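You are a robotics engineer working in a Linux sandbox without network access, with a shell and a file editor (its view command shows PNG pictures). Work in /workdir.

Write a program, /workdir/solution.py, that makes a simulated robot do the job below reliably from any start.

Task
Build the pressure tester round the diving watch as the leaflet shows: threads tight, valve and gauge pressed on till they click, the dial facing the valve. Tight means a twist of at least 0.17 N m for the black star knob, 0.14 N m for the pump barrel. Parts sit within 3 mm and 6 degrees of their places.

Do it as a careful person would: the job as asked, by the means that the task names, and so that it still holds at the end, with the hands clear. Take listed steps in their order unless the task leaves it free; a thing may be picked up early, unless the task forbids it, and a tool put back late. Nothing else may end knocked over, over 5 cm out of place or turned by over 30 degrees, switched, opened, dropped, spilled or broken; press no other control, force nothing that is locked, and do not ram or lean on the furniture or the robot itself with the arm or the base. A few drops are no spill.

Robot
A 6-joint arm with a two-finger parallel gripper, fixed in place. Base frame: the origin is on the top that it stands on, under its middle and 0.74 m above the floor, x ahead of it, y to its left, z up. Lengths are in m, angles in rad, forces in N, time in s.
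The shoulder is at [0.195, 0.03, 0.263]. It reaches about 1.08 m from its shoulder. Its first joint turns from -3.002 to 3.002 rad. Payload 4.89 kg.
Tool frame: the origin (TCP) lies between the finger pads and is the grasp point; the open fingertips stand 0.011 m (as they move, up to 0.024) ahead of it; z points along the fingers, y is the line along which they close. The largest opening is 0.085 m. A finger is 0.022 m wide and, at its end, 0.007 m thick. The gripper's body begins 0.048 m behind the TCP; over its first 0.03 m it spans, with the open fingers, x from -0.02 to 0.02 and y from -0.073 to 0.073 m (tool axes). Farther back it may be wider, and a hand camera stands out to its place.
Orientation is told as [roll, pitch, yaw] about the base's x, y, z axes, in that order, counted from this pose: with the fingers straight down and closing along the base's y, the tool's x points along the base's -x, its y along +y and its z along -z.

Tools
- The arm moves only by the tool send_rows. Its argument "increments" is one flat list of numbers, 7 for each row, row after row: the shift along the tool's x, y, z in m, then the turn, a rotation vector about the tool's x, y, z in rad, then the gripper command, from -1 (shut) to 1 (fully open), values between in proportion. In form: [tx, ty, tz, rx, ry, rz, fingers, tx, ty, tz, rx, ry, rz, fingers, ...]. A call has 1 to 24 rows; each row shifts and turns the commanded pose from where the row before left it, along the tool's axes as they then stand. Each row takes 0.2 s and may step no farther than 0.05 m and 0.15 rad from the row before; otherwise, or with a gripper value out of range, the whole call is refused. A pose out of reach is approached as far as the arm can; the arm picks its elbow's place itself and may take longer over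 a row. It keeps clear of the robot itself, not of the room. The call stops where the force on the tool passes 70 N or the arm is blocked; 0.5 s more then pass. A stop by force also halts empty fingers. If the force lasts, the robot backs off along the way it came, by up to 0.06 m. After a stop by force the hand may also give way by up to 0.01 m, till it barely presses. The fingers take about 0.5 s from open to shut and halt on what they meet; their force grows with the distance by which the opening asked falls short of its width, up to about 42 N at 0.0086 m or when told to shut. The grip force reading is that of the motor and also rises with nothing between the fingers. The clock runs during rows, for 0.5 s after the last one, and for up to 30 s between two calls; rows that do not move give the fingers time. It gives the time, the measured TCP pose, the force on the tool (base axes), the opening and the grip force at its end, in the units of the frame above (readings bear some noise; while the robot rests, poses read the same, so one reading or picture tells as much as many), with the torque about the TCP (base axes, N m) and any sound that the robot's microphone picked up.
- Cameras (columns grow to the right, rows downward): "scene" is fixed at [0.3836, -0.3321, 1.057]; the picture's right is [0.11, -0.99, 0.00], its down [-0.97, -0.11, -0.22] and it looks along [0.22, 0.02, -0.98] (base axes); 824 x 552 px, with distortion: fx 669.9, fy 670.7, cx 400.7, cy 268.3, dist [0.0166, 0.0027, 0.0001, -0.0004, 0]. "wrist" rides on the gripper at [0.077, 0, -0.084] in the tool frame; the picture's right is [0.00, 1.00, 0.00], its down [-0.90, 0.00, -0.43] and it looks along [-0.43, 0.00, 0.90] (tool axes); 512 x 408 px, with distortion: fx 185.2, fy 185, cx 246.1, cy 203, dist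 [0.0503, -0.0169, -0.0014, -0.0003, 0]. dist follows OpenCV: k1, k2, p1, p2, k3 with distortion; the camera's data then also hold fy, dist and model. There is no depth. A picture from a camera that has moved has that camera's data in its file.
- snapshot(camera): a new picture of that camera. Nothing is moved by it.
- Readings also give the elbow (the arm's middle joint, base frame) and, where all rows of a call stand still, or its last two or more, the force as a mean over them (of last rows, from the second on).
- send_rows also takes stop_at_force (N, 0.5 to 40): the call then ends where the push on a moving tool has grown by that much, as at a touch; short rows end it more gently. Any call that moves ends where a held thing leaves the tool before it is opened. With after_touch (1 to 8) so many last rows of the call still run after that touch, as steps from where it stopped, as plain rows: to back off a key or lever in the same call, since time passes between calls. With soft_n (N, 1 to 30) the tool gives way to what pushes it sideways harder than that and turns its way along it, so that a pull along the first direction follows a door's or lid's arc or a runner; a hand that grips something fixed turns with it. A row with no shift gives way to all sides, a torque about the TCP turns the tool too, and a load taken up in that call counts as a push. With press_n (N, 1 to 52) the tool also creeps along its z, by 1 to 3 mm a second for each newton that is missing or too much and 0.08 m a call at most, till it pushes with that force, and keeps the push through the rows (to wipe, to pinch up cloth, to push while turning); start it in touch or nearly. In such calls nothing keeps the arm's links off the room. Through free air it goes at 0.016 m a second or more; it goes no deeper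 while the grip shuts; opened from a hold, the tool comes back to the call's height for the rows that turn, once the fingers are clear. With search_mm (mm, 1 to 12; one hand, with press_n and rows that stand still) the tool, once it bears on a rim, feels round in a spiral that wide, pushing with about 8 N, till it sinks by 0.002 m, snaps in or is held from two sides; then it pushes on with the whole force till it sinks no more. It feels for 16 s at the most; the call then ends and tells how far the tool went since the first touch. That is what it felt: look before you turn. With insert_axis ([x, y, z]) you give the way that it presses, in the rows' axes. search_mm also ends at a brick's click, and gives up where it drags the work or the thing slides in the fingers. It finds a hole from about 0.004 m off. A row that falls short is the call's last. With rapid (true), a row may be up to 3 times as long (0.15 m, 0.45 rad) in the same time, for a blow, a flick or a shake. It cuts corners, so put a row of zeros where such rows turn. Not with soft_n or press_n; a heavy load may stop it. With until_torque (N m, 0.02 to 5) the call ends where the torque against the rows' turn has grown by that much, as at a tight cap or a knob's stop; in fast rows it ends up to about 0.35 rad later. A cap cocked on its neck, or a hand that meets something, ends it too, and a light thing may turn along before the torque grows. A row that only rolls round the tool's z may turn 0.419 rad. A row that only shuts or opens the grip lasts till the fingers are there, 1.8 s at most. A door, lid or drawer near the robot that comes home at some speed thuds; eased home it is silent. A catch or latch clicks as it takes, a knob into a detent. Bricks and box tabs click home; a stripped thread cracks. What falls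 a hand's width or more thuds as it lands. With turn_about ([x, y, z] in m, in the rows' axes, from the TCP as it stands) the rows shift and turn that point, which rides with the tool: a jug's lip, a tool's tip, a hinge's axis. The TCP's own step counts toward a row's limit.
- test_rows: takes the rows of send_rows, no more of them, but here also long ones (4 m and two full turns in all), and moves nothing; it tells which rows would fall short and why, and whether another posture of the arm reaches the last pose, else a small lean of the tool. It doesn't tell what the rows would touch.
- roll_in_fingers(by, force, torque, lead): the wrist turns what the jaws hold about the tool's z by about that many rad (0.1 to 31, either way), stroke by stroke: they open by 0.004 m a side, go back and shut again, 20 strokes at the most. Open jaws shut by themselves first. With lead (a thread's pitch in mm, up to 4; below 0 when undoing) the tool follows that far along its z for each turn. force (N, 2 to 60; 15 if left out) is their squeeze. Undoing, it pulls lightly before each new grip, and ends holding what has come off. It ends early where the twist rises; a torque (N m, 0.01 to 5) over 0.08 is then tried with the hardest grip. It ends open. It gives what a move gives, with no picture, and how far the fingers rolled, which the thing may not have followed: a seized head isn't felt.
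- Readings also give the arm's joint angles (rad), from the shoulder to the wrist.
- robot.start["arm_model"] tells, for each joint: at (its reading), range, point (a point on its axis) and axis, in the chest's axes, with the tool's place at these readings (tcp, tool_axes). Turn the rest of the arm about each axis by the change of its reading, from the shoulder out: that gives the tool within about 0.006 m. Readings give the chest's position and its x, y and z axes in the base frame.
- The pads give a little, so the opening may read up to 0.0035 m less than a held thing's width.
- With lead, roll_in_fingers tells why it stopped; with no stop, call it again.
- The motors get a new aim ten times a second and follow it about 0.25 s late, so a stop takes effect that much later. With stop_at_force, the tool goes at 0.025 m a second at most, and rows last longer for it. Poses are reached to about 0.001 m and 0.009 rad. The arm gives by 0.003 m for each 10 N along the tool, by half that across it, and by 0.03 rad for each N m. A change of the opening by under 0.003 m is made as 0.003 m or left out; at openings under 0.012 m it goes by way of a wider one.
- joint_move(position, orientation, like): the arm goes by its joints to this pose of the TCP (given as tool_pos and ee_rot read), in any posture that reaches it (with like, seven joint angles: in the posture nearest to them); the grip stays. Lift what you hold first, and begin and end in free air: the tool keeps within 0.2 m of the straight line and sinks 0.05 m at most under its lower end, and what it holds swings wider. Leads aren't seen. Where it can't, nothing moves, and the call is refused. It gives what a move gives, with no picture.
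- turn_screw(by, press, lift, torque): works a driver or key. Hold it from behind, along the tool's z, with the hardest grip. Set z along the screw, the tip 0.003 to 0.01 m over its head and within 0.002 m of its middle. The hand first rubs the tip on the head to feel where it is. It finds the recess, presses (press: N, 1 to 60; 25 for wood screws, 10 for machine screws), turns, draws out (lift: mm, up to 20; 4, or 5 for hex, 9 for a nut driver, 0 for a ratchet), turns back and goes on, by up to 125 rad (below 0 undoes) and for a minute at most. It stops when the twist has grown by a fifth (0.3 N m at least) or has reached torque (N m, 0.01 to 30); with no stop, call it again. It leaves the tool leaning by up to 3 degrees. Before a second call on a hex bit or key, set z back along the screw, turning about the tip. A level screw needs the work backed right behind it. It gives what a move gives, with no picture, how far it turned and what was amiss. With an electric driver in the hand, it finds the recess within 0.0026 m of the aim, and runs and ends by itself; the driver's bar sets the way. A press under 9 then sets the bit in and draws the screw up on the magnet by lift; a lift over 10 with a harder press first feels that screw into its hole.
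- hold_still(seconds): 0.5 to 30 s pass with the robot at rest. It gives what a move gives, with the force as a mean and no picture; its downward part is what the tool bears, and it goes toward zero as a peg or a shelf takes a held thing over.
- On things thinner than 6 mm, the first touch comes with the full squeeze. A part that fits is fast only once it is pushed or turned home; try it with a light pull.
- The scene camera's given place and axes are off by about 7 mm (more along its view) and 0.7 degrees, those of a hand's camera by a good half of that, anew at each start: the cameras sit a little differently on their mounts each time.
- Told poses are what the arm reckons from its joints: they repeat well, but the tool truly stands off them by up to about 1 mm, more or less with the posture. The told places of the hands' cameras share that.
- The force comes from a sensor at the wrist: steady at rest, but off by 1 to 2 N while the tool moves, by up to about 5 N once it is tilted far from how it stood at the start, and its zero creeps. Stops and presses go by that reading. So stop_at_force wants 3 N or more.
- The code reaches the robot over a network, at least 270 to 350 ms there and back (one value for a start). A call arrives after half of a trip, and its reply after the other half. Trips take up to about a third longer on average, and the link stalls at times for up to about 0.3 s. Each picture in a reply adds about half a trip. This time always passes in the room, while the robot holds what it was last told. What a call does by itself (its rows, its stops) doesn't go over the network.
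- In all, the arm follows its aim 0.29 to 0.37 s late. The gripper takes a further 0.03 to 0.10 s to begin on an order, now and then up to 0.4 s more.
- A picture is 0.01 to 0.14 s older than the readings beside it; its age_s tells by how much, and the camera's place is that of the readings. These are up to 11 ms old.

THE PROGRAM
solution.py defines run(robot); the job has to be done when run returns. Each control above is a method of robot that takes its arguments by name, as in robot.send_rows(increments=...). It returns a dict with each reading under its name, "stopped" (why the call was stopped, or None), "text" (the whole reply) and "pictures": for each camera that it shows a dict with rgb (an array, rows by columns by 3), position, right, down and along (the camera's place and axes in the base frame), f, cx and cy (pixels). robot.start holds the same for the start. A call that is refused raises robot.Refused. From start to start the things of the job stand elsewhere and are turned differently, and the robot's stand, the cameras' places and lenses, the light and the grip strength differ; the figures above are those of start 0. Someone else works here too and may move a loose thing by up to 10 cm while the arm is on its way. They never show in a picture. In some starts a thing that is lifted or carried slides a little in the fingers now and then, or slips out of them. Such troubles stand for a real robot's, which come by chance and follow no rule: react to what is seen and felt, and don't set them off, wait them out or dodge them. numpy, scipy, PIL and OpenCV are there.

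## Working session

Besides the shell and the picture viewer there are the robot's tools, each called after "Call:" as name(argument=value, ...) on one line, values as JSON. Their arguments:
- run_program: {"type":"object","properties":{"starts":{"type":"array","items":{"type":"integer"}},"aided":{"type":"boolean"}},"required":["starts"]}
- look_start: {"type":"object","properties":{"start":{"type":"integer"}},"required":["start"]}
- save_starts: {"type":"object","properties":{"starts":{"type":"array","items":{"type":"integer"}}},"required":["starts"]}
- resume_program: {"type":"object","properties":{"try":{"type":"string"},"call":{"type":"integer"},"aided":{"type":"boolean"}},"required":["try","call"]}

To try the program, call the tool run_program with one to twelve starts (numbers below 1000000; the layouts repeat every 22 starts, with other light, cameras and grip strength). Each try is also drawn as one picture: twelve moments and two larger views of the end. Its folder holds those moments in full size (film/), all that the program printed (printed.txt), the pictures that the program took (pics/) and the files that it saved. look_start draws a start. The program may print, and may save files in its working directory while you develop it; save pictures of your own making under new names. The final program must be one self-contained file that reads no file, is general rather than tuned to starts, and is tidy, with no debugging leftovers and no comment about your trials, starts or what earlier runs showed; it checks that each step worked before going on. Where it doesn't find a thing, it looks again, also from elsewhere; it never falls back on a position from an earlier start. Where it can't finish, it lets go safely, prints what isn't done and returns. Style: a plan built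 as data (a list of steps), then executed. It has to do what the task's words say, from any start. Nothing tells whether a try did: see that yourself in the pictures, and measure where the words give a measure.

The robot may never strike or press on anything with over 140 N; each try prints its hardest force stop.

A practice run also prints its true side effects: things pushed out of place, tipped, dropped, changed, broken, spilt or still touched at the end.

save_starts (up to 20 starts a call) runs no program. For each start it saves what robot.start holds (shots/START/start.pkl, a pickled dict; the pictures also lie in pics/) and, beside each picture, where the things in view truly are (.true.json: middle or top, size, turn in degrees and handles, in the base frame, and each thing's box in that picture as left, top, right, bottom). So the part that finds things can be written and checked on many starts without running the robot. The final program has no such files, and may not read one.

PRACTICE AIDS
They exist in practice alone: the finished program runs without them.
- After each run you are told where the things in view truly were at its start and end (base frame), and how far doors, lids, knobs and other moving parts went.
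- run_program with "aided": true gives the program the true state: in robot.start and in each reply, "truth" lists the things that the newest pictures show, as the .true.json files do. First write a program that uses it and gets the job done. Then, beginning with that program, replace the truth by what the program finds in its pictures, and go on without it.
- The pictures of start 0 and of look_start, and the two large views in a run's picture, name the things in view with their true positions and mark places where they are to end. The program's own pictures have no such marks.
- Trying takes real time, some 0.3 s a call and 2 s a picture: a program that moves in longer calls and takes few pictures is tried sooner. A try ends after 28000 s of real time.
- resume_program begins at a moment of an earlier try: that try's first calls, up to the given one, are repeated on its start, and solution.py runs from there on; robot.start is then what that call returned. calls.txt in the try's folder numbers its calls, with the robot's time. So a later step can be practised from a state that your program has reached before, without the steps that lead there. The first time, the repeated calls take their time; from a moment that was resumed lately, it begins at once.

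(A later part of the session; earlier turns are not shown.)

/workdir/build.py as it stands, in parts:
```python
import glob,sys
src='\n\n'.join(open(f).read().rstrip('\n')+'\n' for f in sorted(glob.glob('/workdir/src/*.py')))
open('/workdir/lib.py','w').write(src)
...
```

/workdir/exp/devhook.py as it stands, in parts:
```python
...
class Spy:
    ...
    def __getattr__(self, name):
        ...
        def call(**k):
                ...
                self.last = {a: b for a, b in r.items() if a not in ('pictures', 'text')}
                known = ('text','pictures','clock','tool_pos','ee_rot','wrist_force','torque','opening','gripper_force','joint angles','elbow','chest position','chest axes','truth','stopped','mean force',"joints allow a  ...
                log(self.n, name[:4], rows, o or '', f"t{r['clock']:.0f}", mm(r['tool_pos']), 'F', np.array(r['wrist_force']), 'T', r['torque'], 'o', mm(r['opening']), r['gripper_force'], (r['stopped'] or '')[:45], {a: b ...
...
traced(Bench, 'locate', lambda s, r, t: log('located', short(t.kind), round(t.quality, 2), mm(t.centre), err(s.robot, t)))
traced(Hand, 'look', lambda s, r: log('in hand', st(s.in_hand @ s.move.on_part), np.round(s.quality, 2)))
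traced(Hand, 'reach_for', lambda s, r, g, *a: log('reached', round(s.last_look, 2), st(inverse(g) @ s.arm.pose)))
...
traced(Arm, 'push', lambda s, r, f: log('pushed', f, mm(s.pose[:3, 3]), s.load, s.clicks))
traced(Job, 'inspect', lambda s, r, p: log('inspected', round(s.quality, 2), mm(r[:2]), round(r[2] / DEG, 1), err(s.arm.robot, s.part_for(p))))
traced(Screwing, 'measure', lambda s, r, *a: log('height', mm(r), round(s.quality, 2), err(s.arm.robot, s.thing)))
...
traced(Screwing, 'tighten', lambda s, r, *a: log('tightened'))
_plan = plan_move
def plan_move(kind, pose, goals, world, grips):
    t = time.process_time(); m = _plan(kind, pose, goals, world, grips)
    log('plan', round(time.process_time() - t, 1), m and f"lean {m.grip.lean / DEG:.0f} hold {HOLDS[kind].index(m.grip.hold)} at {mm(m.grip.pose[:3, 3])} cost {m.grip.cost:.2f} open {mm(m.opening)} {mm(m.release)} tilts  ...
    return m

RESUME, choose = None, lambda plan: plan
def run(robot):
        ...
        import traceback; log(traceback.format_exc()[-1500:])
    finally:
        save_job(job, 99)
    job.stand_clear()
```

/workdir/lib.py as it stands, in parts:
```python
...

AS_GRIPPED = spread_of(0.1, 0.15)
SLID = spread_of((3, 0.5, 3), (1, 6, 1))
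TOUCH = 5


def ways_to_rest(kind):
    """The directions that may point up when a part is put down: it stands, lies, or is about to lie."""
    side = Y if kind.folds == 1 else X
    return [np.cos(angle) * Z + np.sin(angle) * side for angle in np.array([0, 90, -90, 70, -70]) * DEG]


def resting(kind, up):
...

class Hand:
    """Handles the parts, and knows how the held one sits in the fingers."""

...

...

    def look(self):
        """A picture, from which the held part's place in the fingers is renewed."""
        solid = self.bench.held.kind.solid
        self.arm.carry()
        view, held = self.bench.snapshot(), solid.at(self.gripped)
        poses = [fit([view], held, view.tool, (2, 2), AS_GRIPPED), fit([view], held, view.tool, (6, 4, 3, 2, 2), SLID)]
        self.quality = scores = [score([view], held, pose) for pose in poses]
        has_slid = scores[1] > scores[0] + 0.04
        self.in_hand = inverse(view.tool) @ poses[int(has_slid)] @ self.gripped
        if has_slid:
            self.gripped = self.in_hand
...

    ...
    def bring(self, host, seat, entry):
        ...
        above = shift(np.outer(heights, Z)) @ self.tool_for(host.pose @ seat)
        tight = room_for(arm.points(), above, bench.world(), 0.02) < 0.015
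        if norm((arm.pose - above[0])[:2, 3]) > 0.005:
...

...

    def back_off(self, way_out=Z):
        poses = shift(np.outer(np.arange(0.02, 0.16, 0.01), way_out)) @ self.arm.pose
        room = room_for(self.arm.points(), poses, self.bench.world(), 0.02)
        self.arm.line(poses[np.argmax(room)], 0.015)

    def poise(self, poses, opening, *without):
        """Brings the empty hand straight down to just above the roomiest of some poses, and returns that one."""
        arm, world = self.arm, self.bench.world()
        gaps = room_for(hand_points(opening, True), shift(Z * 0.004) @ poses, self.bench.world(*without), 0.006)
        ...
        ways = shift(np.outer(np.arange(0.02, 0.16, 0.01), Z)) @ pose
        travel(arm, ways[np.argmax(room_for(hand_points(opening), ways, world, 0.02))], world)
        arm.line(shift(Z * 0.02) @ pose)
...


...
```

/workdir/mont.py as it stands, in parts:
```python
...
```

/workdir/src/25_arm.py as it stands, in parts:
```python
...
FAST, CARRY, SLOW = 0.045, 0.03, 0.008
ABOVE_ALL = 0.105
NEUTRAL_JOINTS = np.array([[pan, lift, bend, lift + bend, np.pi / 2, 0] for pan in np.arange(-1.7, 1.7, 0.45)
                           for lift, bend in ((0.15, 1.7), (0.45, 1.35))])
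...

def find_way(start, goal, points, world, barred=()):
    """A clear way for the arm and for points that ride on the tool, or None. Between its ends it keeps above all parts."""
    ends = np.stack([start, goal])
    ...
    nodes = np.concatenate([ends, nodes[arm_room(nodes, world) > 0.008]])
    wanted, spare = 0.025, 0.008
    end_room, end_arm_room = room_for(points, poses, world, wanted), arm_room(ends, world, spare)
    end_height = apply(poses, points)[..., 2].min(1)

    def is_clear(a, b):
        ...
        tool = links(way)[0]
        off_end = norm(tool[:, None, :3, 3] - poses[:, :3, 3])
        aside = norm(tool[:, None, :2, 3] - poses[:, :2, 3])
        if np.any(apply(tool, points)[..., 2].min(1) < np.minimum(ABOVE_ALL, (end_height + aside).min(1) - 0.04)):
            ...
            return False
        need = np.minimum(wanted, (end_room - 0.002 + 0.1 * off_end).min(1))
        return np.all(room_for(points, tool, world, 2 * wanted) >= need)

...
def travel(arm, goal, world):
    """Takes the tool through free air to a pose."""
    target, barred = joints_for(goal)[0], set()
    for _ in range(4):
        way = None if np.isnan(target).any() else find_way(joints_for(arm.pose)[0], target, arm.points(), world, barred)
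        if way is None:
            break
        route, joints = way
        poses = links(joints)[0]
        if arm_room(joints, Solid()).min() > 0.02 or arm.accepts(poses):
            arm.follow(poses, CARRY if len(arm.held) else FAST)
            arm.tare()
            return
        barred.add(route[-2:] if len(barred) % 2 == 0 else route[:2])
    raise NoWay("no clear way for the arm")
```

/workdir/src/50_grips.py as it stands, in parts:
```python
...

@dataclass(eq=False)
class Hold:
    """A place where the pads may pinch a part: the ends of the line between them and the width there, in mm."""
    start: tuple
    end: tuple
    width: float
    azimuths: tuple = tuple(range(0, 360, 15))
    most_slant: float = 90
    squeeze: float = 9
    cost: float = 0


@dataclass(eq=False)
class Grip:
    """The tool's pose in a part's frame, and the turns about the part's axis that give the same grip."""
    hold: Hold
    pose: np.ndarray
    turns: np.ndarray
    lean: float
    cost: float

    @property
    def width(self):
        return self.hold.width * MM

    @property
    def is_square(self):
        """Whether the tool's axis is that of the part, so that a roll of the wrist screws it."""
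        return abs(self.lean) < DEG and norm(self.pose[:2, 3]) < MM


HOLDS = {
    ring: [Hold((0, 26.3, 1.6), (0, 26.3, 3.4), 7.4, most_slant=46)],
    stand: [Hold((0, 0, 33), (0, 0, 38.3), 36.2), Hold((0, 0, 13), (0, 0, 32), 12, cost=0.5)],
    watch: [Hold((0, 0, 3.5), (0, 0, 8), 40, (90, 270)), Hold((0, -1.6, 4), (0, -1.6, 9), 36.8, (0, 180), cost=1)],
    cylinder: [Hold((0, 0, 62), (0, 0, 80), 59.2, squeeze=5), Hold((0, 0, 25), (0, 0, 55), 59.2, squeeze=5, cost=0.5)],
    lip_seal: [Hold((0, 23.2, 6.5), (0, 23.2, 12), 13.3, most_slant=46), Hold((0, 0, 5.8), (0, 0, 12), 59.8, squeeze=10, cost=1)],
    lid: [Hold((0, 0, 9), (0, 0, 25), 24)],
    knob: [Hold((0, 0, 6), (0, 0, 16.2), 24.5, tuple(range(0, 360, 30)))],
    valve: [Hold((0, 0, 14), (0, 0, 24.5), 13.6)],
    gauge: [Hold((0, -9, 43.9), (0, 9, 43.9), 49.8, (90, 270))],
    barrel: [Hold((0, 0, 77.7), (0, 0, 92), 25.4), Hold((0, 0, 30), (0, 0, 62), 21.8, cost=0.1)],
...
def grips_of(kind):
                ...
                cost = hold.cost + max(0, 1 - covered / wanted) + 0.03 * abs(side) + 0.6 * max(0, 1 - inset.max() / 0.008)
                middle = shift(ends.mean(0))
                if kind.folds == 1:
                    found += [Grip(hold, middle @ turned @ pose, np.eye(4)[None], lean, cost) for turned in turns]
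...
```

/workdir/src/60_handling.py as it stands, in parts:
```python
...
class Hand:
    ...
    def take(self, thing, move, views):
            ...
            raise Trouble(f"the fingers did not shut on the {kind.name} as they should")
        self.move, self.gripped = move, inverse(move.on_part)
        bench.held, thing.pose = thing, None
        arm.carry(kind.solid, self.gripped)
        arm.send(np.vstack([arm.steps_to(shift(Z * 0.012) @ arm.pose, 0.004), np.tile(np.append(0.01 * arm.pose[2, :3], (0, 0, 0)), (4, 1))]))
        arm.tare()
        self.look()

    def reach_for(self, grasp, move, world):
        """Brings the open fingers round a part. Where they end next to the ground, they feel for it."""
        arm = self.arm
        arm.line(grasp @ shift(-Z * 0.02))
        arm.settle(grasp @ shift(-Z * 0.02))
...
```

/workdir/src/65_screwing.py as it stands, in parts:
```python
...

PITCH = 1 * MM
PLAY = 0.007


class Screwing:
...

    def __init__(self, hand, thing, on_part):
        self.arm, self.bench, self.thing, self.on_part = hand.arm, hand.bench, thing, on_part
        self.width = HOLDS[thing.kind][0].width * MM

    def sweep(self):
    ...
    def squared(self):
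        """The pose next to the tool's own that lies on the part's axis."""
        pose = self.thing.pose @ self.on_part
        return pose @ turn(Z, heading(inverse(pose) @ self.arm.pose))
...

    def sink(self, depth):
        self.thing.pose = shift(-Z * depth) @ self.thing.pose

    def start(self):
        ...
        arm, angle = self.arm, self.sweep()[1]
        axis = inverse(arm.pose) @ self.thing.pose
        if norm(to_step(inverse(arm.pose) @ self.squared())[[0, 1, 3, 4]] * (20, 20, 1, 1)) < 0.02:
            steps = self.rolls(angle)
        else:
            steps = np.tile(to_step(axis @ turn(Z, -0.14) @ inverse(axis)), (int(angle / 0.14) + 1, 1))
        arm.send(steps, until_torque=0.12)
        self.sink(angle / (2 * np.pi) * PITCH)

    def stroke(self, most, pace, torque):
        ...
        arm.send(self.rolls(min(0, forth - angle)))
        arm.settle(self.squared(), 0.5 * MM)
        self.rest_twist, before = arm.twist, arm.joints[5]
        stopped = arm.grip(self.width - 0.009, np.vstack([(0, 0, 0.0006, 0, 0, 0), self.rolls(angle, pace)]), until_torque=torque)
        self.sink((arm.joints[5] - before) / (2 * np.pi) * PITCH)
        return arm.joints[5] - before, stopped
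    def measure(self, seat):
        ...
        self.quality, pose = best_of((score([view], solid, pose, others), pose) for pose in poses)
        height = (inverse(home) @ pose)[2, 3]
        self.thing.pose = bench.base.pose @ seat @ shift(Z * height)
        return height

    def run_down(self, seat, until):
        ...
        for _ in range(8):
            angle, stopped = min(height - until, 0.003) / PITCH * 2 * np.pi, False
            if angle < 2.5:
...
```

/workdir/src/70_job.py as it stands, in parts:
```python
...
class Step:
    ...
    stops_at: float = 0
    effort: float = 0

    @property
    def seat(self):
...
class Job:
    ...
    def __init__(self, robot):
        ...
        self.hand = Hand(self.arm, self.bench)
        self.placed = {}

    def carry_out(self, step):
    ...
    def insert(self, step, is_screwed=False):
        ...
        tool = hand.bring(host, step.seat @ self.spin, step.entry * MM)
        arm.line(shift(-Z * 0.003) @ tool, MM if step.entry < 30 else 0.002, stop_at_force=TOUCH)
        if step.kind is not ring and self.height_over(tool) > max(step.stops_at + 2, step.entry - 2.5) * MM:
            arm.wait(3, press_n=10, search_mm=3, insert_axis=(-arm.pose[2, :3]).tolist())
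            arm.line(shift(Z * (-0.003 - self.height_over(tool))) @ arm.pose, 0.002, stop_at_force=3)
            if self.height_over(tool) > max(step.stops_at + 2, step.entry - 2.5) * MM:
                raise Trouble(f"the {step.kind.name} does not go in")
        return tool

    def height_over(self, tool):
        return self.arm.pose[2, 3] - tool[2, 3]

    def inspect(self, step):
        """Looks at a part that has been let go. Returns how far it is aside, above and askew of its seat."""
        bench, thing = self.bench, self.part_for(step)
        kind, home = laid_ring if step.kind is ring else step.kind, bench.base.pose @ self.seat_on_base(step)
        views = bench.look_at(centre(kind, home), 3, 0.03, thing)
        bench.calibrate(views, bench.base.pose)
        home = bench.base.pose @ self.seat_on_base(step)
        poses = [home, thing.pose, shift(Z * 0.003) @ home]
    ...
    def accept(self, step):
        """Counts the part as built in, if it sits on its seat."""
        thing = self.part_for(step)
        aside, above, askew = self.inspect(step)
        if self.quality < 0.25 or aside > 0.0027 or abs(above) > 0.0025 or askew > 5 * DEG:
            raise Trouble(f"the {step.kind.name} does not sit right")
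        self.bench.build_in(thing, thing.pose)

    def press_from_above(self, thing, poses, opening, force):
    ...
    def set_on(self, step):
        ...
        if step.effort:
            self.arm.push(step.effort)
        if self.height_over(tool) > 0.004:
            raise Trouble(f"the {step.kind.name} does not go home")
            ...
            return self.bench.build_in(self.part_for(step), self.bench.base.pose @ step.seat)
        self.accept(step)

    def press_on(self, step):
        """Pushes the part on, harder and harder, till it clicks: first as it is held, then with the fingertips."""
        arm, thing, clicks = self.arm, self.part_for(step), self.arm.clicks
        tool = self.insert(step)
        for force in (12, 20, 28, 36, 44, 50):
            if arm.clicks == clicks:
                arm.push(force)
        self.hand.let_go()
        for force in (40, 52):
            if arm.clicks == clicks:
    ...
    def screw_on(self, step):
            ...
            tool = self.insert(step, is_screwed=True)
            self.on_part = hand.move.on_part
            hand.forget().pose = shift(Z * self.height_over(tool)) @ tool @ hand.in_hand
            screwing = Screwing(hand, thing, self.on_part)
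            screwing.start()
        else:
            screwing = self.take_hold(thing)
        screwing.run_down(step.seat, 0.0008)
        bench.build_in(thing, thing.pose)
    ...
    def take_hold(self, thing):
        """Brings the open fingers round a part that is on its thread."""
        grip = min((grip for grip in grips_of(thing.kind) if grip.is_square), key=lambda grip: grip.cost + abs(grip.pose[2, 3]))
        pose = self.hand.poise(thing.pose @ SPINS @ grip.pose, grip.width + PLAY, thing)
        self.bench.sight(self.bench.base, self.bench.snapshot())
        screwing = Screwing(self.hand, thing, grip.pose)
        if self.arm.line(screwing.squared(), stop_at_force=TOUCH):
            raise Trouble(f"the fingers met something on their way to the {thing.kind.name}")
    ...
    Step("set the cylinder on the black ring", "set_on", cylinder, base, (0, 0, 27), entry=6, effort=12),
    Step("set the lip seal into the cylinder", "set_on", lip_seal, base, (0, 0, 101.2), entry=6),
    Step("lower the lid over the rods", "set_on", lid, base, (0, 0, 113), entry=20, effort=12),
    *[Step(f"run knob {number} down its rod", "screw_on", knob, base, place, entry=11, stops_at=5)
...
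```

```bash
cd /workdir && python3 - <<'E'
def sub(path, old, new, count=1):
    s = open(path).read()
    assert s.count(old) >= 1, (path, old)
    open(path, 'w').write(s.replace(old, new, count))

A='src/25_arm.py'
sub(A, '''def find_way(start, goal, points, world, barred=()):
    """A clear way for the arm and for points that ride on the tool, or None. Between its ends it keeps above all parts."""''',
'''def find_way(start, goal, points, world, barred, narrows):
    """A clear way for the arm and for points that ride on the tool, or None.

    Between its ends it keeps above all parts. For the length of the narrows it may stay as tight as its ends are.
    """''')
sub(A, "        off_end = norm(tool[:, None, :3, 3] - poses[:, :3, 3])\n", "        off_end = np.maximum(norm(tool[:, None, :3, 3] - poses[:, :3, 3]) - narrows, 0)\n")
sub(A, '''    target, barred = joints_for(goal)[0], set()
    for _ in range(4):
        way = None if np.isnan(target).any() else find_way(joints_for(arm.pose)[0], target, arm.points(), world, barred)
        if way is None:
            break
''', '''    ends, barred = joints_for(np.stack([arm.pose, goal])), set()
    for _ in range(0 if np.isnan(ends).any() else 4):
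        way = find_way(*ends, arm.points(), world, barred, 0) or find_way(*ends, arm.points(), world, barred, 0.12)
        if way is None:
            break
''')
sub(A, "ABOVE_ALL = 0.105\n", "ABOVE_ALL, ROOMY = 0.105, 0.025\n")
sub(A, "    wanted, spare = 0.025, 0.008\n", "    spare = 0.008\n")
sub(A, "room_for(points, poses, world, wanted), arm_room", "room_for(points, poses, world, ROOMY), arm_room")
sub(A, "need = np.minimum(wanted, (end_room", "need = np.minimum(ROOMY, (end_room")
sub(A, "room_for(points, tool, world, 2 * wanted) >= need", "room_for(points, tool, world, 2 * ROOMY) >= need")

G='src/50_grips.py'
s=open(G).read()
i=s.index('@dataclass\nclass Move:')
s=s[:i]+'''@dataclass
class Move:
    """How to take a part and where to put it down: the tool's pose on the part, and the openings at both ends."""
    grip: Grip
    on_part: np.ndarray
    opening: float
    goal: np.ndarray
    release: float
    cost: float


def plan_move(kind, pose, goals, world, grips, goal_costs=0):
    """The best way to take a part from its pose to one of the goals, or None."""
    options = [(grip, turned @ grip.pose) for grip in grips for turned in grip.turns]
    at_end = {grip: (tilt_cost(goals @ grip.pose) + goal_costs).min() for grip in grips}
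    poses = pose @ np.array([on_part for _, on_part in options])
    bounds = np.array([grip.cost + at_end[grip] for grip, _ in options])
    usable = np.flatnonzero(np.isfinite(bounds + tilt_cost(poses)))
    tips = np.array([(0.011, options[i][0].width / 2 + 0.004, fingertip(options[i][0].width)) for i in usable]).reshape(-1, 1, 3)
    corners = apply(poses[usable], tips * [(1, 1, 1), (1, -1, 1), (-1, 1, 1), (-1, -1, 1)])
    usable = usable[world.distance(corners, 0.003).min(1) > LEAST_GAP]
    bounds[usable] += stance_cost(poses[usable], world)

    @lru_cache(None)
    def best_end(grip):
        best, tools = (np.inf, None, None), goals @ grip.pose
        if room_for(hand_points(grip.width + 0.006, True), grip.pose, kind.solid, 0.01)[0] > 0.3 * MM:
            costs = stance_cost(tools, world) + goal_costs
            for i in np.argsort(costs)[:30]:
                if costs[i] + 0.03 < best[0]:
                    tight, opening = gap_cost(grip, tools[i], -Z, world)
                    best = min(best, (costs[i] + tight, tools[i], opening), key=lambda end: end[0])
        return best

    best, move, hopeless = np.inf, None, set()
    for tried, i in enumerate(usable[np.argsort(bounds[usable])]):
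        grip, on_part = options[i]
        if bounds[i] + 0.002 * tried * (move is not None) >= best or tried > 3000:
            break
        if grip in hopeless:
            continue
        cost, opening = gap_cost(grip, poses[i], poses[i, :3, 2], world)
        cost += bounds[i] - at_end[grip]
        if cost + at_end[grip] < best:
            end_cost, tool, release = best_end(grip)
            if cost + end_cost < best:
                best = cost + end_cost
                move = Move(grip, on_part, opening, tool @ inverse(on_part), release, best)
            elif tool is None:
                hopeless.add(grip)
    return move


def resting(kind, up):
    """The pose in which a part rests on the origin with a direction up. The ring may be let go a little higher."""
    pose = swing(np.array(up), Z) @ shift(-kind.solid.middle)
    return shift(Z * ((kind is ring) * 0.003 - kind.solid.at(pose).bounds()[0][:, 2].min())) @ pose


def tilted(kind, *degrees):
    """The poses in which a part rests on the origin with its axis tilted by those angles."""
    sides = (Y, -Y) if kind.folds == 1 else (X,)
    return [resting(kind, np.cos(angle * DEG) * Z + np.sin(angle * DEG) * side) for angle in degrees for side in sides[:1 + bool(angle)]]


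def plan_detour(kind, pose, spots, world, finish):
    """A move to a free spot, after which the part is nearer to its goal than now. finish plans the last move."""
    def to_spot(start, rests, onward):
        for rest, spot in itertools.product(rests, spots):
            goals = spot @ turn(Z, round_about(12)) @ rest
            move = plan_move(kind, start, goals, world, grips_of(kind))
            if move and onward:
                moves = [onward(goal) for goal in (goals[:1] if rest[2, 2] > 0.99 and kind.folds != 1 else goals)]
                move = plan_move(kind, start, goals, world, grips_of(kind), [later.cost if later else np.inf for later in moves])
            if move:
                return move
        return None

    def stand_up(start):
        return plan_move(kind, start, spots[0] @ turn(Z, round_about(12)) @ tilted(kind, 0)[0], world, grips_of(kind))

    if kind in (ring, watch, lip_seal, lid):
        return (to_spot(pose, tilted(kind, 0), finish) or to_spot(pose, tilted(kind, 30, 45, 60), None)
                or to_spot(pose, tilted(kind, 90, 180), None))
    lying = tilted(kind, 90, 70, 110)
    upright = tilted(kind, 0)
    return (to_spot(pose, lying[:2] + upright if kind is gauge else upright + lying[:1], finish)
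            or to_spot(pose, lying, stand_up) or to_spot(pose, lying + tilted(kind, 180), None))
'''
open(G,'w').write(s)

H='src/60_handling.py'
s=open(H).read()
i=s.index('AS_GRIPPED'); j=s.index('class Hand:')
s=s[:i]+'''AS_GRIPPED = spread_of(0.1, 0.15)
TOUCH = 5


def sliding(way, sight):
    """What is known of a part's place between the pads, if it may have slid along a way that the camera can tell."""
    slide = np.append(5 * MM * (1 - (unit(way) @ unit(sight)) ** 2) * unit(way), np.zeros(3))
    return np.linalg.inv(np.linalg.inv(spread_of(0.35, (2, 6, 2))) + np.outer(slide, slide))


'''+s[j:]
open(H,'w').write(s)
sub(H, '''        for _ in range(4):
            views = bench.locate(thing)
            world = bench.world(thing)
            move = plan_move(kind, thing.pose, bench.base.pose @ goals, world, grips)
            if move:
                return self.take(thing, move, views)
            spots = bench.free_spots(thing, thing.centre)
            rests = (spot @ turn(Z, round_about(24)) @ resting(kind, up) for up in ways_to_rest(kind) for spot in spots)
            move = next(filter(None, (plan_move(kind, thing.pose, rest, world, grips_of(kind)) for rest in rests)), None)
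            if not move:
''', '''
        def finish(pose):
            return plan_move(kind, pose, bench.base.pose @ goals, world, grips)

        for _ in range(4):
            views = bench.locate(thing)
            world = bench.world(thing)
            move = finish(thing.pose)
            if move:
                return self.take(thing, move, views)
            move = plan_detour(kind, thing.pose, bench.free_spots(thing, thing.centre), world, finish)
            if not move:
''')
sub(H, '''        arm.tare()
        self.look()

    def reach_for''', '''        arm.tare()
        self.look(np.cross(arm.pose[:3, 1], Z))

    def reach_for''')
sub(H, '''    def look(self):
        """A picture, from which the held part's place in the fingers is renewed."""
        solid = self.bench.held.kind.solid
        self.arm.carry()
        view, held = self.bench.snapshot(), solid.at(self.gripped)
        poses = [fit([view], held, view.tool, (2, 2), AS_GRIPPED), fit([view], held, view.tool, (6, 4, 3, 2, 2), SLID)]
        self.quality = scores = [score([view], held, pose) for pose in poses]
        has_slid = scores[1] > scores[0] + 0.04
        self.in_hand = inverse(view.tool) @ poses[int(has_slid)] @ self.gripped
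''', '''    def look(self, way=Z):
        """A picture, from which the held part's place in the fingers is renewed. If it slides, that is along the way."""
        solid, hold = self.bench.held.kind.solid, self.move.grip.hold
        self.arm.carry()
        view = self.bench.snapshot()
        pinch = shift(spot(inverse(self.move.grip.pose), np.add(hold.start, hold.end) * MM / 2))
        held, start = solid.at(inverse(pinch) @ self.gripped), view.tool @ pinch
        slid = sliding(way @ start[:3, :3] * (1, 0, 1), spot(inverse(start), view.eye))
        poses = [fit([view], held, start, (2, 2), AS_GRIPPED), fit([view], held, start, (6, 4, 3, 2, 2), slid)]
        self.quality = scores = [score([view], held, pose) for pose in poses]
        has_slid = scores[1] > max(scores[0] + 0.05, 0.3)
        self.in_hand = inverse(view.tool) @ poses[int(has_slid)] @ inverse(pinch) @ self.gripped
''')
sub(H, "tight = room_for(arm.points(), above, bench.world(), 0.02) < 0.015", "tight = room_for(arm.points(), above, bench.world(), ROOMY) < ROOMY")
sub(H, '''    def back_off(self, way_out=Z):
        poses = shift(np.outer(np.arange(0.02, 0.16, 0.01), way_out)) @ self.arm.pose
        room = room_for(self.arm.points(), poses, self.bench.world(), 0.02)
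        self.arm.line(poses[np.argmax(room)], 0.015)
''', '''    def back_off(self, way_out=Z):
        """Draws the hand out into free air. Fingers that pinch something which they are not to carry open first."""
        arm = self.arm
        if not self.bench.held and arm.opening > arm.asked + 0.002:
            arm.grip(arm.opening + 0.007)
        poses = shift(np.outer(np.arange(0.02, 0.17, 0.01), way_out)) @ arm.pose
        arm.line(poses[np.argmax(room_for(arm.points(), poses, self.bench.world(), ROOMY))], 0.015)
''')
sub(H, "room_for(hand_points(opening), ways, world, 0.02))], world)", "room_for(hand_points(opening), ways, world, ROOMY))], world)")
E
cat > exp/t38.py <<'E'
from dev import *
import lib
N=[0]; P=lib.plan_move
def pm(*a):
    N[0]+=1; return P(*a)
lib.plan_move=pm
def show(m,pose):
    return m and f"lean {m.grip.lean / DEG:.0f} cost {m.cost:.2f} goal {mm(m.goal[:3,3])} tilt {angle_between(m.goal[:3,2],Z)/DEG:.0f} tooltilts {[round(angle_between((p @ m.on_part)[:3, 2], -Z) / DEG) for p in (pose, m.goal)]}"
for run,n,kind,si in (('018_start11',4,gauge,-4),('018_start11',99,gauge,-4),('018_start3',99,valve,-5),('018_start17',5,barrel,-3)):
    job=job_of(run,n); b=job.bench; th=next(t for t in b.parts if t.kind is kind); step=PLAN[si]
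    world=b.world(th); grips=[g for g in grips_of(kind) if g.hold is HOLDS[kind][0] and (g.is_square or kind is not barrel)]
    goals=job.seat_on_base(step)@shift(Z*step.stops_at*MM)@(SPINS[:1] if kind.folds==1 else SPINS)
    finish=lambda p: lib.plan_move(kind,p,b.base.pose@goals,world,grips)
    pose=th.pose; print(run,kind.name,mm(th.centre),'base',mm(b.base.pose[:3,3]),heading(b.base.pose)/DEG)
    for k in range(4):
        t=time.time(); N[0]=0; m=finish(pose); print('  direct',round(time.time()-t,1),show(m,pose))
        if m: break
        m=plan_detour(kind,pose,b.free_spots(th,centre(kind,pose)),world,finish); print('  detour',round(time.time()-t,1),N[0],show(m,pose))
        if not m: break
        pose=m.goal
E
python3 build.py && python3 exp/t38.py
```

```text
018_start11 pressure gauge [ 216.4 -736.5   17.7] base [ 240.2 -449.6    0. ] -89.67728957472463
  direct 0.1 None
  detour 9.2 52 None
018_start11 pressure gauge [  33.9 -520.2   10.7] base [ 240.2 -449.6    0. ] -89.67728957472463
  direct 0.1 None
  detour 3.0 15 lean -112 cost 1.34 goal [  51.  -490.2    9.5] tilt 90 tooltilts [22, 23]
  direct 0.1 lean -38 cost 0.83 goal [ 239.8 -449.8  129.8] tilt 0 tooltilts [52, 38]
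018_start3 red bleed valve [  55.3 -562.     5. ] base [ 245.9 -560.     0. ] -88.58942434550775
  direct 0.1 None
  detour 3.1 18 lean 98 cost 2.27 goal [  48.9 -573.2    6.6] tilt 90 tooltilts [8, 8]
  direct 0.2 lean 60 cost 1.50 goal [ 220.2 -560.3  116.7] tilt 0 tooltilts [30, 60]
018_start17 pump barrel [ 639.  -127.8   20.1] base [ 487.8 -149.6    0. ] -45.13838306199465
  direct 0.0 None
  detour 9.9 60 lean 98 cost 0.82 goal [ 543.4 -442.9   12.7] tilt 90 tooltilts [16, 8]
  direct 0.0 None
  detour 0.7 4 lean -52 cost 0.73 goal [ 497.4 -442.9    0. ] tilt 0 tooltilts [37, 52]
  direct 0.0 lean 0 cost 0.00 goal [ 557.  -219.2   30.4] tilt 0 tooltilts [0, 0]
```

```bash
cd /workdir && sed -n 405,470p runs/018_start11/log.txt | grep -vE '^[0-9]+ (snap|send)|^> ' | cut -c1-170 | uniq -c | head -30; cat > exp/t39.py <<'E'
from dev import *
job=job_of('018_start11',4); b=job.bench; th=next(t for t in b.parts if t.kind is gauge)
print(th.pose)
for t in b.parts+b.boards: print(t.kind.name, None if t.pose is None else mm(t.centre))
V=views('018_start11',b.camera,0,22); v=best_views(V,th.centre,2)
ims=[overlay(x,[(GAUGE,th.pose)],th.centre,0.09) for x in v]
cv2.imwrite('v/a.png',np.hstack(ims))
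E
rm -f v/a.png; python3 exp/t39.py
```

```text
      1 ===== 4 press the gauge on, its dial facing the valve call 303 t 664.7
      1 located gauge 0.67 [ 216.  -736.2   17.7] err [ 1.  -0.2 -0.3] tilt 90.7 true 90
      4 plan 0.1 None
      3 plan 0.3 None
      3 plan 0.1 None
      3 plan 0.3 None
      3 plan 0.1 None
      1 PRINT press the gauge on, its dial facing the valve: no grip on the pressure gauge was found
      1 located gauge 0.69 [ 216.1 -736.3   17.9] err [ 1.1 -0.3 -0.1] tilt 90.6 true 90
      4 plan 0.1 None
      1 plan 0.3 lean 98 hold 0 at [ 0.  21.4 41.1] cost 0.36 open 65.8 65.8 tilts [7, 8]
      1 reached 0.65 [ 1.3 -0.4 -0.5] [-0.1 -0.2  0. ]
      1 in hand [-1.2  0.2  1.8] [-0.4 -1.5 -0.1] [0.63 0.69]
      1 in hand [-1.2  0.2  1.8] [-0.4 -1.5 -0.1] [0.75 0.75]
[[-0.956 -0.02   0.294  0.206]
 [ 0.293  0.028  0.956 -0.769]
 [-0.027  0.999 -0.021  0.019]
 [ 0.     0.     0.     1.   ]]
black seal ring [ 232.9 -158.3   18. ]
watch stand [ 233.  -264.9   27.6]
diving watch [ 360.7 -290.8   14.1]
clear cylinder [ 240.2 -449.6   62. ]
orange lip seal [  48.3 -394.8    5.7]
chamber lid [ 250.8 -449.8  118.7]
black star knob [ 440.7 -424.3    8. ]
black star knob [ 124.5 -500.4    8.3]
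black star knob [ 394.5 -494.3   16. ]
red bleed valve [ 214.1 -450.1  125.2]
pressure gauge [ 216.4 -736.5   17.7]
pump barrel [  87.7 -649.4   17.3]
pump plunger [ 387.5 -575.6   43.3]
seal board [ 323.7 -219.8    9.2]
pump board [ 256.7 -715.8   21.8]
knob board [ 365.5 -442.     3.7]
gear board [ 306.  -943.7    5. ]
```

View /workdir/v/a.png

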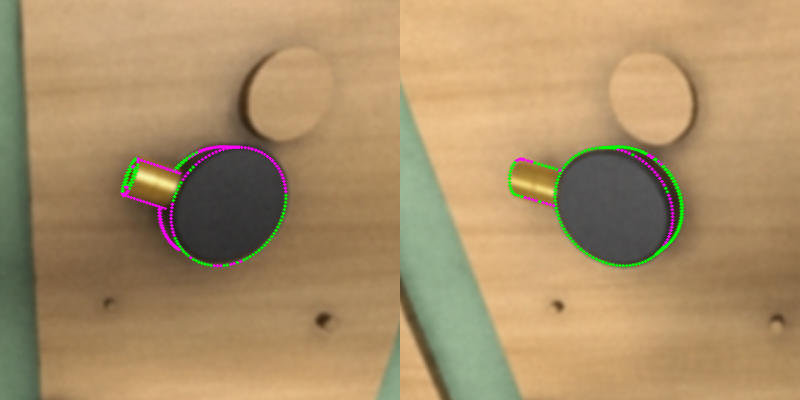

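```bash
cd /workdir && python3 - <<'E'
def sub(path, old, new, count=1):
    s = open(path).read()
    assert s.count(old) >= 1, (path, old)
    open(path, 'w').write(s.replace(old, new, count))
G='src/50_grips.py'
sub(G, '''    """A place where the pads may pinch a part: the ends of the line between them and the width there, in mm."""''',
'''    """A place where the pads may pinch a part: the ends of the line between them and the width there, in mm.

    The fingers shut across the part's axis, at one of the azimuths, unless that is skewed about the part's y.
    """''')
sub(G, "    cost: float = 0\n\n\n@dataclass(eq=False)\nclass Grip:", "    cost: float = 0\n    skew: float = 0\n\n\n@dataclass(eq=False)\nclass Grip:")
sub(G, "    gauge: [Hold((0, -9, 43.9), (0, 9, 43.9), 49.8, (90, 270))],",
"""    gauge: [Hold((0, -9, 43.9), (0, 9, 43.9), 49.8, (90, 270), cost=abs(skew) / 100, skew=skew) for skew in (0, 25, -25, 45, -45)]
    + [Hold((0, 0, 2), (0, 0, 16), 15.6, (90, 270), cost=1)],""")
sub(G, "middle = shift(ends.mean(0))\n", "middle = shift(ends.mean(0)) @ turn(Y, hold.skew * DEG)\n")
sub(G, "HOLDS = {\n", "# A part is built in by its first hold; the others serve to turn it over or to bring it out into the open.\nHOLDS = {\n")

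S='src/65_screwing.py'
s=open(S).read()
s=s.replace('''PITCH = 1 * MM
PLAY = 0.007

''','''PITCHES = {knob: 1 * MM, barrel: 1.5 * MM}
PLAY = 0.007


def screw_grip(kind):
    """The tool's pose on a part that it screws: along its axis, with the pads all over the hold."""
    hold = HOLDS[kind][0]
    return shift(Z * (hold.start[2] + 1) * MM) @ DOWN @ shift(-Z * fingertip(hold.width * MM))

''')
s=s.replace('''    def __init__(self, hand, thing, on_part):
        self.arm, self.bench, self.thing, self.on_part = hand.arm, hand.bench, thing, on_part
        self.width = HOLDS[thing.kind][0].width * MM
''','''    def __init__(self, hand, thing):
        self.arm, self.bench, self.thing = hand.arm, hand.bench, thing
        self.width, self.lead = HOLDS[thing.kind][0].width * MM, PITCHES[thing.kind] / (2 * np.pi)
''')
s=s.replace("pose = self.thing.pose @ self.on_part", "pose = self.thing.pose @ screw_grip(self.thing.kind)")
s=s.replace('''    def sink(self, depth):
        self.thing.pose = shift(-Z * depth) @ self.thing.pose
''','''    def sink(self, angle):
        self.thing.pose = shift(-Z * angle * self.lead) @ self.thing.pose
''')
s=s.replace("self.sink(angle / (2 * np.pi) * PITCH)", "self.sink(angle)")
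s=s.replace("self.sink((arm.joints[5] - before) / (2 * np.pi) * PITCH)", "self.sink(arm.joints[5] - before)")
s=s.replace("min(height - until, 0.003) / PITCH * 2 * np.pi, False", "min(height - until, 0.003) / self.lead, False")
s=s.replace('''        axis = inverse(arm.pose) @ self.thing.pose
        if norm(to_step(inverse(arm.pose) @ self.squared())[[0, 1, 3, 4]] * (20, 20, 1, 1)) < 0.02:
            steps = self.rolls(angle)
        else:
            steps = np.tile(to_step(axis @ turn(Z, -0.14) @ inverse(axis)), (int(angle / 0.14) + 1, 1))
        arm.send(steps, until_torque=0.12)
''','''        axis = inverse(arm.pose) @ self.thing.pose
        arm.send(np.tile(to_step(axis @ turn(Z, -0.14) @ inverse(axis)), (max(1, int(angle / 0.14)), 1)), until_torque=0.12)
''')
s=s.replace("arm.settle(self.squared(), 0.5 * MM)", "arm.settle(self.squared(), 1.2 * MM)")
open(S,'w').write(s)

J='src/70_job.py'
sub(J, '''            self.on_part = hand.move.on_part
            hand.forget().pose = shift(Z * self.height_over(tool)) @ tool @ hand.in_hand
            screwing = Screwing(hand, thing, self.on_part)
''', '''            hand.forget().pose = shift(Z * self.height_over(tool)) @ tool @ hand.in_hand
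            bench.build_in(thing, thing.pose)
            screwing = Screwing(hand, thing)
''')
sub(J, "screwing.run_down(step.seat, 0.0008)", "screwing.run_down(step.seat, 0.0003)")
sub(J, '''        grip = min((grip for grip in grips_of(thing.kind) if grip.is_square), key=lambda grip: grip.cost + abs(grip.pose[2, 3]))
        pose = self.hand.poise(thing.pose @ SPINS @ grip.pose, grip.width + PLAY, thing)
        self.bench.sight(self.bench.base, self.bench.snapshot())
        screwing = Screwing(self.hand, thing, grip.pose)
''', '''        screwing = Screwing(self.hand, thing)
        self.hand.poise(thing.pose @ SPINS @ screw_grip(thing.kind), screwing.width + PLAY, thing)
        self.bench.sight(self.bench.base, self.bench.snapshot())
''')
E
cat src/65_screwing.py | sed -n 1,60p >/dev/null; grep -n "sink\|build_in" src/*.py; sed -n 660,700p runs/018_start17/log.txt | cut -c1-180
```

```text
src/55_bench.py:80:    def build_in(self, thing, pose):
src/65_screwing.py:38:    def sink(self, angle):
src/65_screwing.py:46:        self.sink(angle)
src/65_screwing.py:58:        self.sink(arm.joints[5] - before)
src/70_job.py:112:        self.bench.build_in(thing, thing.pose)
src/70_job.py:140:        bench.build_in(thing, bench.base.pose @ step.seat)
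src/70_job.py:151:            return self.bench.build_in(self.part_for(step), self.bench.base.pose @ step.seat)
src/70_job.py:177:            bench.build_in(thing, thing.pose)
src/70_job.py:183:        bench.build_in(thing, thing.pose)
src/70_job.py:200:        self.bench.build_in(thing, thing.pose)
> look
462 snap 102
in hand [-5.7  0.   4.9] [ 0.3  1.3 -0. ] [0.65 0.67]
> sight
host seen 0.6 [-0.  -0.1  1. ] [ 0.2 -0.1 -0. ] [ 489.  -149.2] -45.0
463 send 1  t978 [ 553.6 -214.8  225. ] F [ 0.7  0.4 -0.1] T [-0.04, 0.1, -0.01] o 28.1 49.5  
464 send 1 {'stop_at_force': 10} t979 [ 553.1 -213.8  223.2] F [ 0.4  0.  -0.3] T [0.01, 0.05, 0.0] o 28.1 50.0  
465 send 2  t981 [ 553.4 -214.6  222.9] F [ 0.4  0.4 -0.3] T [-0.04, 0.05, -0.01] o 28.1 49.8  
466 send 2  t982 [ 553.4 -214.5  222.9] F [ 0.3  0.  -0.1] T [0.03, 0.03, -0.01] o 28.1 49.6  
467 send 2  t984 [ 553.4 -214.6  222.7] F [1.2 0.2 0. ] T [-0.01, 0.17, -0.01] o 28.1 49.9  
468 send 24 {'stop_at_force': 5} t987 [ 553.4 -214.7  211.9] F [0.6 0.2 0.4] T [-0.01, 0.09, -0.01] o 28.1 49.9 stopped in row 9: the force on the tool chang 
inserted 58.9 [-0.6  0.   0.4]
> push
469 send 3  t988 [ 553.6 -215.   207.4] F [ 0.5  0.2 -0.6] T [-0.01, 0.07, -0.01] o 28.1 49.4  
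pushed 15 [ 554.  -215.4  207.6] [-0.7  0.  -0.6] 0
PRINT slide the plunger into the barrel: the pump plunger does not go home
470 send 3  t990 [ 553.5 -214.6  247.4] F [ 0.4  0.2 -0.4] T [0.0, 0.06, -0.02] o 28.1 49.3  
> insert
> look
471 snap 103
in hand [-6.5  0.1  6.4] [ 0.3  0.1 -0. ] [0.56 0.66]
> sight
host seen 0.61 [-0.  -0.1  1.3] [ 0.1  0.  -0. ] [ 488.9 -149.4] -45.0
472 send 1  t992 [ 552.9 -213.8  247.1] F [ 0.6  0.4 -1. ] T [-0.04, 0.09, -0.03] o 28.1 49.7  
473 send 3 {'stop_at_force': 10} t994 [ 553.1 -213.9  227.3] F [0.6 0.  0.3] T [0.02, 0.09, 0.01] o 28.1 49.5  
> look
474 snap 104
in hand [-6.5  0.2  6.4] [ 0.3  0.1 -0. ] [0.67 0.68]
> sight
host seen 0.62 [-0.  -0.1  1. ] [ 0.2 -0.1 -0. ] [ 489.1 -149.2] -45.0
475 send 1  t996 [ 553.1 -213.9  227.2] F [0.7 0.1 0. ] T [0.0, 0.1, 0.0] o 28.1 49.7  
476 send 1 {'stop_at_force': 10} t997 [ 552.6 -214.5  225. ] F [0.7 0.3 0. ] T [-0.02, 0.1, 0.0] o 28.1 49.9  
477 send 2  t999 [ 553.2 -213.9  225. ] F [ 0.3 -0.1 -0.2] T [0.02, 0.04, 0.0] o 28.1 49.3  
478 send 2  t1000 [ 552.6 -214.   224.5] F [ 0.4  0.7 -0.5] T [-0.09, 0.06, -0.01] o 28.1 49.6  
479 send 2  t1002 [ 552.5 -214.2  224.3] F [-0.4  0.1  0. ] T [-0.01, -0.05, 0.0] o 28.1 49.6  
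480 send 24 {'stop_at_force': 5} t1004 [ 553.1 -214.1  214.2] F [0.6 0.  0.7] T [-0.06, 0.07, 0.0] o 28.1 49.5 stopped in row 8: the force on the tool chang 
inserted 59.5 [ 1.  -0.1  0.7]
> push
481 send 3  t1006 [ 553.2 -214.2  214.1] F [-0.1  0.   9.2] T [0.03, 0.25, 0.0] o 28.1 49.5  
pushed 15 [ 553.6 -214.6  214.3] [ 0.3 -0.1  9.2] 0
PRINT slide the plunger into the barrel: the pump plunger does not go home
```

```bash
cd /workdir && python3 - <<'E'
def sub(path, old, new, count=1):
    s = open(path).read()
    assert s.count(old) >= 1, (path, old)
    open(path, 'w').write(s.replace(old, new, count))
S='src/65_screwing.py'
sub(S, "        self.thing.pose = shift(-Z * angle * self.lead) @ self.thing.pose\n", "        self.bench.build_in(self.thing, shift(-Z * angle * self.lead) @ self.thing.pose)\n")
sub(S, '''        height = (inverse(home) @ pose)[2, 3]
        self.thing.pose = bench.base.pose @ seat @ shift(Z * height)
        return height
''', '''        if self.quality < 0.2:
            self.thing.seat = None
            raise Trouble(f"the {self.thing.kind.name} is not on its thread")
        local = inverse(home) @ pose
        bench.build_in(self.thing, home @ shift(Z * local[2, 3]) @ turn(Z, heading(local)))
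        return local[2, 3]
''')
J='src/70_job.py'
sub(J, '''        screwing.run_down(step.seat, 0.0003)
        bench.build_in(thing, thing.pose)
''', '''        screwing.run_down(step.seat, 0.0003)
''')
sub(J, '''        thing = self.part_for(step)
        screwing = self.take_hold(thing)
        screwing.tighten(step.effort)
        height = screwing.measure(step.seat)
        self.bench.build_in(thing, thing.pose)
''', '''        screwing = self.take_hold(self.part_for(step))
        screwing.tighten(step.effort)
        height = screwing.measure(step.seat)
''')
sub(J, "    effort: float = 0\n", "    effort: float = 0\n    slack: float = 2.5\n")
sub(J, "abs(above) > 0.0025 or", "abs(above) > step.slack * MM or")
sub(J, "(0, 0, 101.2), entry=6),", "(0, 0, 101.2), entry=6, slack=4.5),")
sub(J, "(0, 0, 113), entry=20, effort=12),", "(0, 0, 113), entry=20, effort=12, slack=4),")
sub(J, '''        arm.line(shift(-Z * 0.003) @ tool, MM if step.entry < 30 else 0.002, stop_at_force=TOUCH)
        if step.kind is not ring and self.height_over(tool) > max(step.stops_at + 2, step.entry - 2.5) * MM:
            arm.wait(3, press_n=10, search_mm=3, insert_axis=(-arm.pose[2, :3]).tolist())
            arm.line(shift(Z * (-0.003 - self.height_over(tool))) @ arm.pose, 0.002, stop_at_force=3)
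            if self.height_over(tool) > max(step.stops_at + 2, step.entry - 2.5) * MM:
                raise Trouble(f"the {step.kind.name} does not go in")
        return tool
''', '''        arm.line(shift(-Z * 0.003) @ tool, MM if step.entry < 30 else 0.002, stop_at_force=TOUCH)
        on_the_rim = max(step.stops_at + 2, step.entry - 2.5) * MM
        if step.kind is not ring and self.height_over(tool) > on_the_rim:
            arm.wait(3, press_n=10, search_mm=3, insert_axis=(-arm.pose[2, :3]).tolist())
            arm.line(arm.pose)
            self.lower(tool, TOUCH)
            if self.height_over(tool) > on_the_rim:
                raise Trouble(f"the {step.kind.name} does not go in")
        return tool

    def lower(self, tool, force):
        """Lowers the held part toward its seat till it bears with a force. What gives way is passed."""
        for _ in range(8):
            height = self.height_over(tool)
            goal = shift(-Z * (height + 0.002 + GIVE[2] * force)) @ self.arm.pose
            if not self.arm.line(goal, 0.002 if height > 0.01 else MM, stop_at_force=force) or self.height_over(tool) > height - MM:
                return
''')
sub(J, "            self.arm.push(step.effort)\n", "            self.lower(tool, step.effort)\n")
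sub(J, '''        arm, thing, clicks = self.arm, self.part_for(step), self.arm.clicks
        tool = self.insert(step)
        for force in (12, 20, 28, 36, 44, 50):
            if arm.clicks == clicks:
                arm.push(force)
        self.hand.let_go()
''', '''        arm, thing = self.arm, self.part_for(step)
        clicks = self.clicks_before.setdefault(thing, arm.clicks)
        if arm.clicks == clicks:
            tool = self.insert(step)
            for force in (12, 20, 28, 36, 44):
                if arm.clicks == clicks and self.height_over(tool) > -0.002:
                    arm.push(force)
            self.hand.let_go()
''')
sub(J, '''        self.accept(step)
        if arm.clicks == clicks:
            print("no click")
''', '''        if arm.clicks == clicks:
            raise Trouble(f"the {step.kind.name} does not click")
        self.accept(step)
''')
sub(J, "        self.placed = {}\n", "        self.placed, self.clicks_before = {}, {}\n")
H='src/60_handling.py'
sub(H, '''        self.move, self.gripped = move, inverse(move.on_part)
        bench.held, thing.pose = thing, None
        arm.carry(kind.solid, self.gripped)
        arm.send(np.vstack([arm.steps_to(shift(Z * 0.012) @ arm.pose, 0.004), np.tile(np.append(0.01 * arm.pose[2, :3], (0, 0, 0)), (4, 1))]))
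        arm.tare()
''', '''        self.move, self.gripped = move, inverse(move.on_part)
        self.in_hand, start = self.gripped, arm.pose
        bench.held, thing.pose = thing, None
        arm.carry(kind.solid, self.gripped)
        if arm.line(shift(Z * 0.012) @ start, 0.004, stop_at_force=8):
            arm.line(start)
            self.let_go()
            raise Trouble(f"the {kind.name} is stuck")
        arm.line(shift(Z * 0.05) @ start, 0.01)
        arm.tare()
''')
D='exp/devhook.py'
sub(D, "traced(Hand, 'look', lambda s, r: log('in hand', st(s.in_hand @ s.move.on_part), np.round(s.quality, 2)))",
"traced(Hand, 'look', lambda s, r, *a: log('in hand', st(s.in_hand @ s.move.on_part), np.round(s.quality, 2), err(s.arm.robot, Thing(s.bench.held.kind, r.tool @ s.in_hand))))")
sub(D, "traced(Job, 'inspect'", "traced(Job, 'lower', lambda s, r, t, f: log('lowered', f, mm(s.height_over(t))))\ntraced(Job, 'inspect'")
sub(D, '''def plan_move(kind, pose, goals, world, grips):
    t = time.process_time(); m = _plan(kind, pose, goals, world, grips)
    log('plan', round(time.process_time() - t, 1), m and f"lean {m.grip.lean / DEG:.0f} hold {HOLDS[kind].index(m.grip.hold)} at {mm(m.grip.pose[:3, 3])} cost {m.grip.cost:.2f} open {mm(m.opening)} {mm(m.release)} tilts {[round(angle_between((p @ m.on_part)[:3, 2], -Z) / DEG) for p in (pose, m.goal)]}")
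    return m
''', '''_take = Hand.take
def take(self, thing, m, views):
    log('TAKE', f"lean {m.grip.lean / DEG:.0f} hold {HOLDS[thing.kind].index(m.grip.hold)} at {mm(m.grip.pose[:3, 3])} cost {m.cost:.2f} open {mm(m.opening)} {mm(m.release)} tilts {[round(angle_between((p @ m.on_part)[:3, 2], -Z) / DEG) for p in (thing.pose, m.goal)]} to {mm(m.goal[:3, 3])} tilt {angle_between(m.goal[:3, 2], Z) / DEG:.0f}")
    return _take(self, thing, m, views)
Hand.take = take
''')
sub(D, "_plan = plan_move\n", "")
sub(D, '''    finally:
        save_job(job, 99)
    job.stand_clear()
''', '''    finally:
        save_job(job, 99)
    try:
        job.stand_clear()
    finally:
        pickle.dump(robot.shots, open('shots.pkl', 'wb')); log('cpu', time.process_time())
''')
sub(D, "'stopped','mean force',", "'stopped','mean force','mean torque',")
E
cat > exp/e4.py <<'E'
from dataclasses import replace
def choose(plan):
    if START not in (3, 11, 13): return plan
    return [plan[0], replace(plan[4], place=(0, 0, 22)), replace(plan[6], place=(0, 0, 102))] + plan[-5:]
E
python3 build.py exp/devhook.py exp/e4.py && python3 -m pyflakes solution.py 2>/dev/null | head; python3 exp/t38.py
```

```text
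018_start11 pressure gauge [ 216.4 -736.5   17.7] base [ 240.2 -449.6    0. ] -89.67728957472463
  direct 0.1 None
  detour 4.0 15 lean 82 cost 1.40 goal [  16.7 -490.2    9.5] tilt 90 tooltilts [9, 7]
  direct 0.1 lean -45 cost 0.81 goal [ 239.8 -449.8  129.8] tilt 0 tooltilts [45, 45]
018_start11 pressure gauge [  33.9 -520.2   10.7] base [ 240.2 -449.6    0. ] -89.67728957472463
  direct 0.1 None
  detour 4.1 15 lean 105 cost 1.29 goal [  51.  -490.2    9.5] tilt 90 tooltilts [15, 15]
  direct 0.1 lean -38 cost 0.83 goal [ 239.8 -449.8  129.8] tilt 0 tooltilts [52, 38]
018_start3 red bleed valve [  55.3 -562.     5. ] base [ 245.9 -560.     0. ] -88.58942434550775
  direct 0.1 None
  detour 3.1 18 lean 98 cost 2.27 goal [  48.9 -573.2    6.6] tilt 90 tooltilts [8, 8]
  direct 0.2 lean 60 cost 1.50 goal [ 220.2 -560.3  116.7] tilt 0 tooltilts [30, 60]
018_start17 pump barrel [ 639.  -127.8   20.1] base [ 487.8 -149.6    0. ] -45.13838306199465
  direct 0.0 None
  detour 10.2 60 lean 98 cost 0.82 goal [ 543.4 -442.9   12.7] tilt 90 tooltilts [16, 8]
  direct 0.0 None
  detour 0.6 4 lean -52 cost 0.73 goal [ 497.4 -442.9    0. ] tilt 0 tooltilts [37, 52]
  direct 0.0 lean 0 cost 0.00 goal [ 557.  -219.2   30.4] tilt 0 tooltilts [0, 0]
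```

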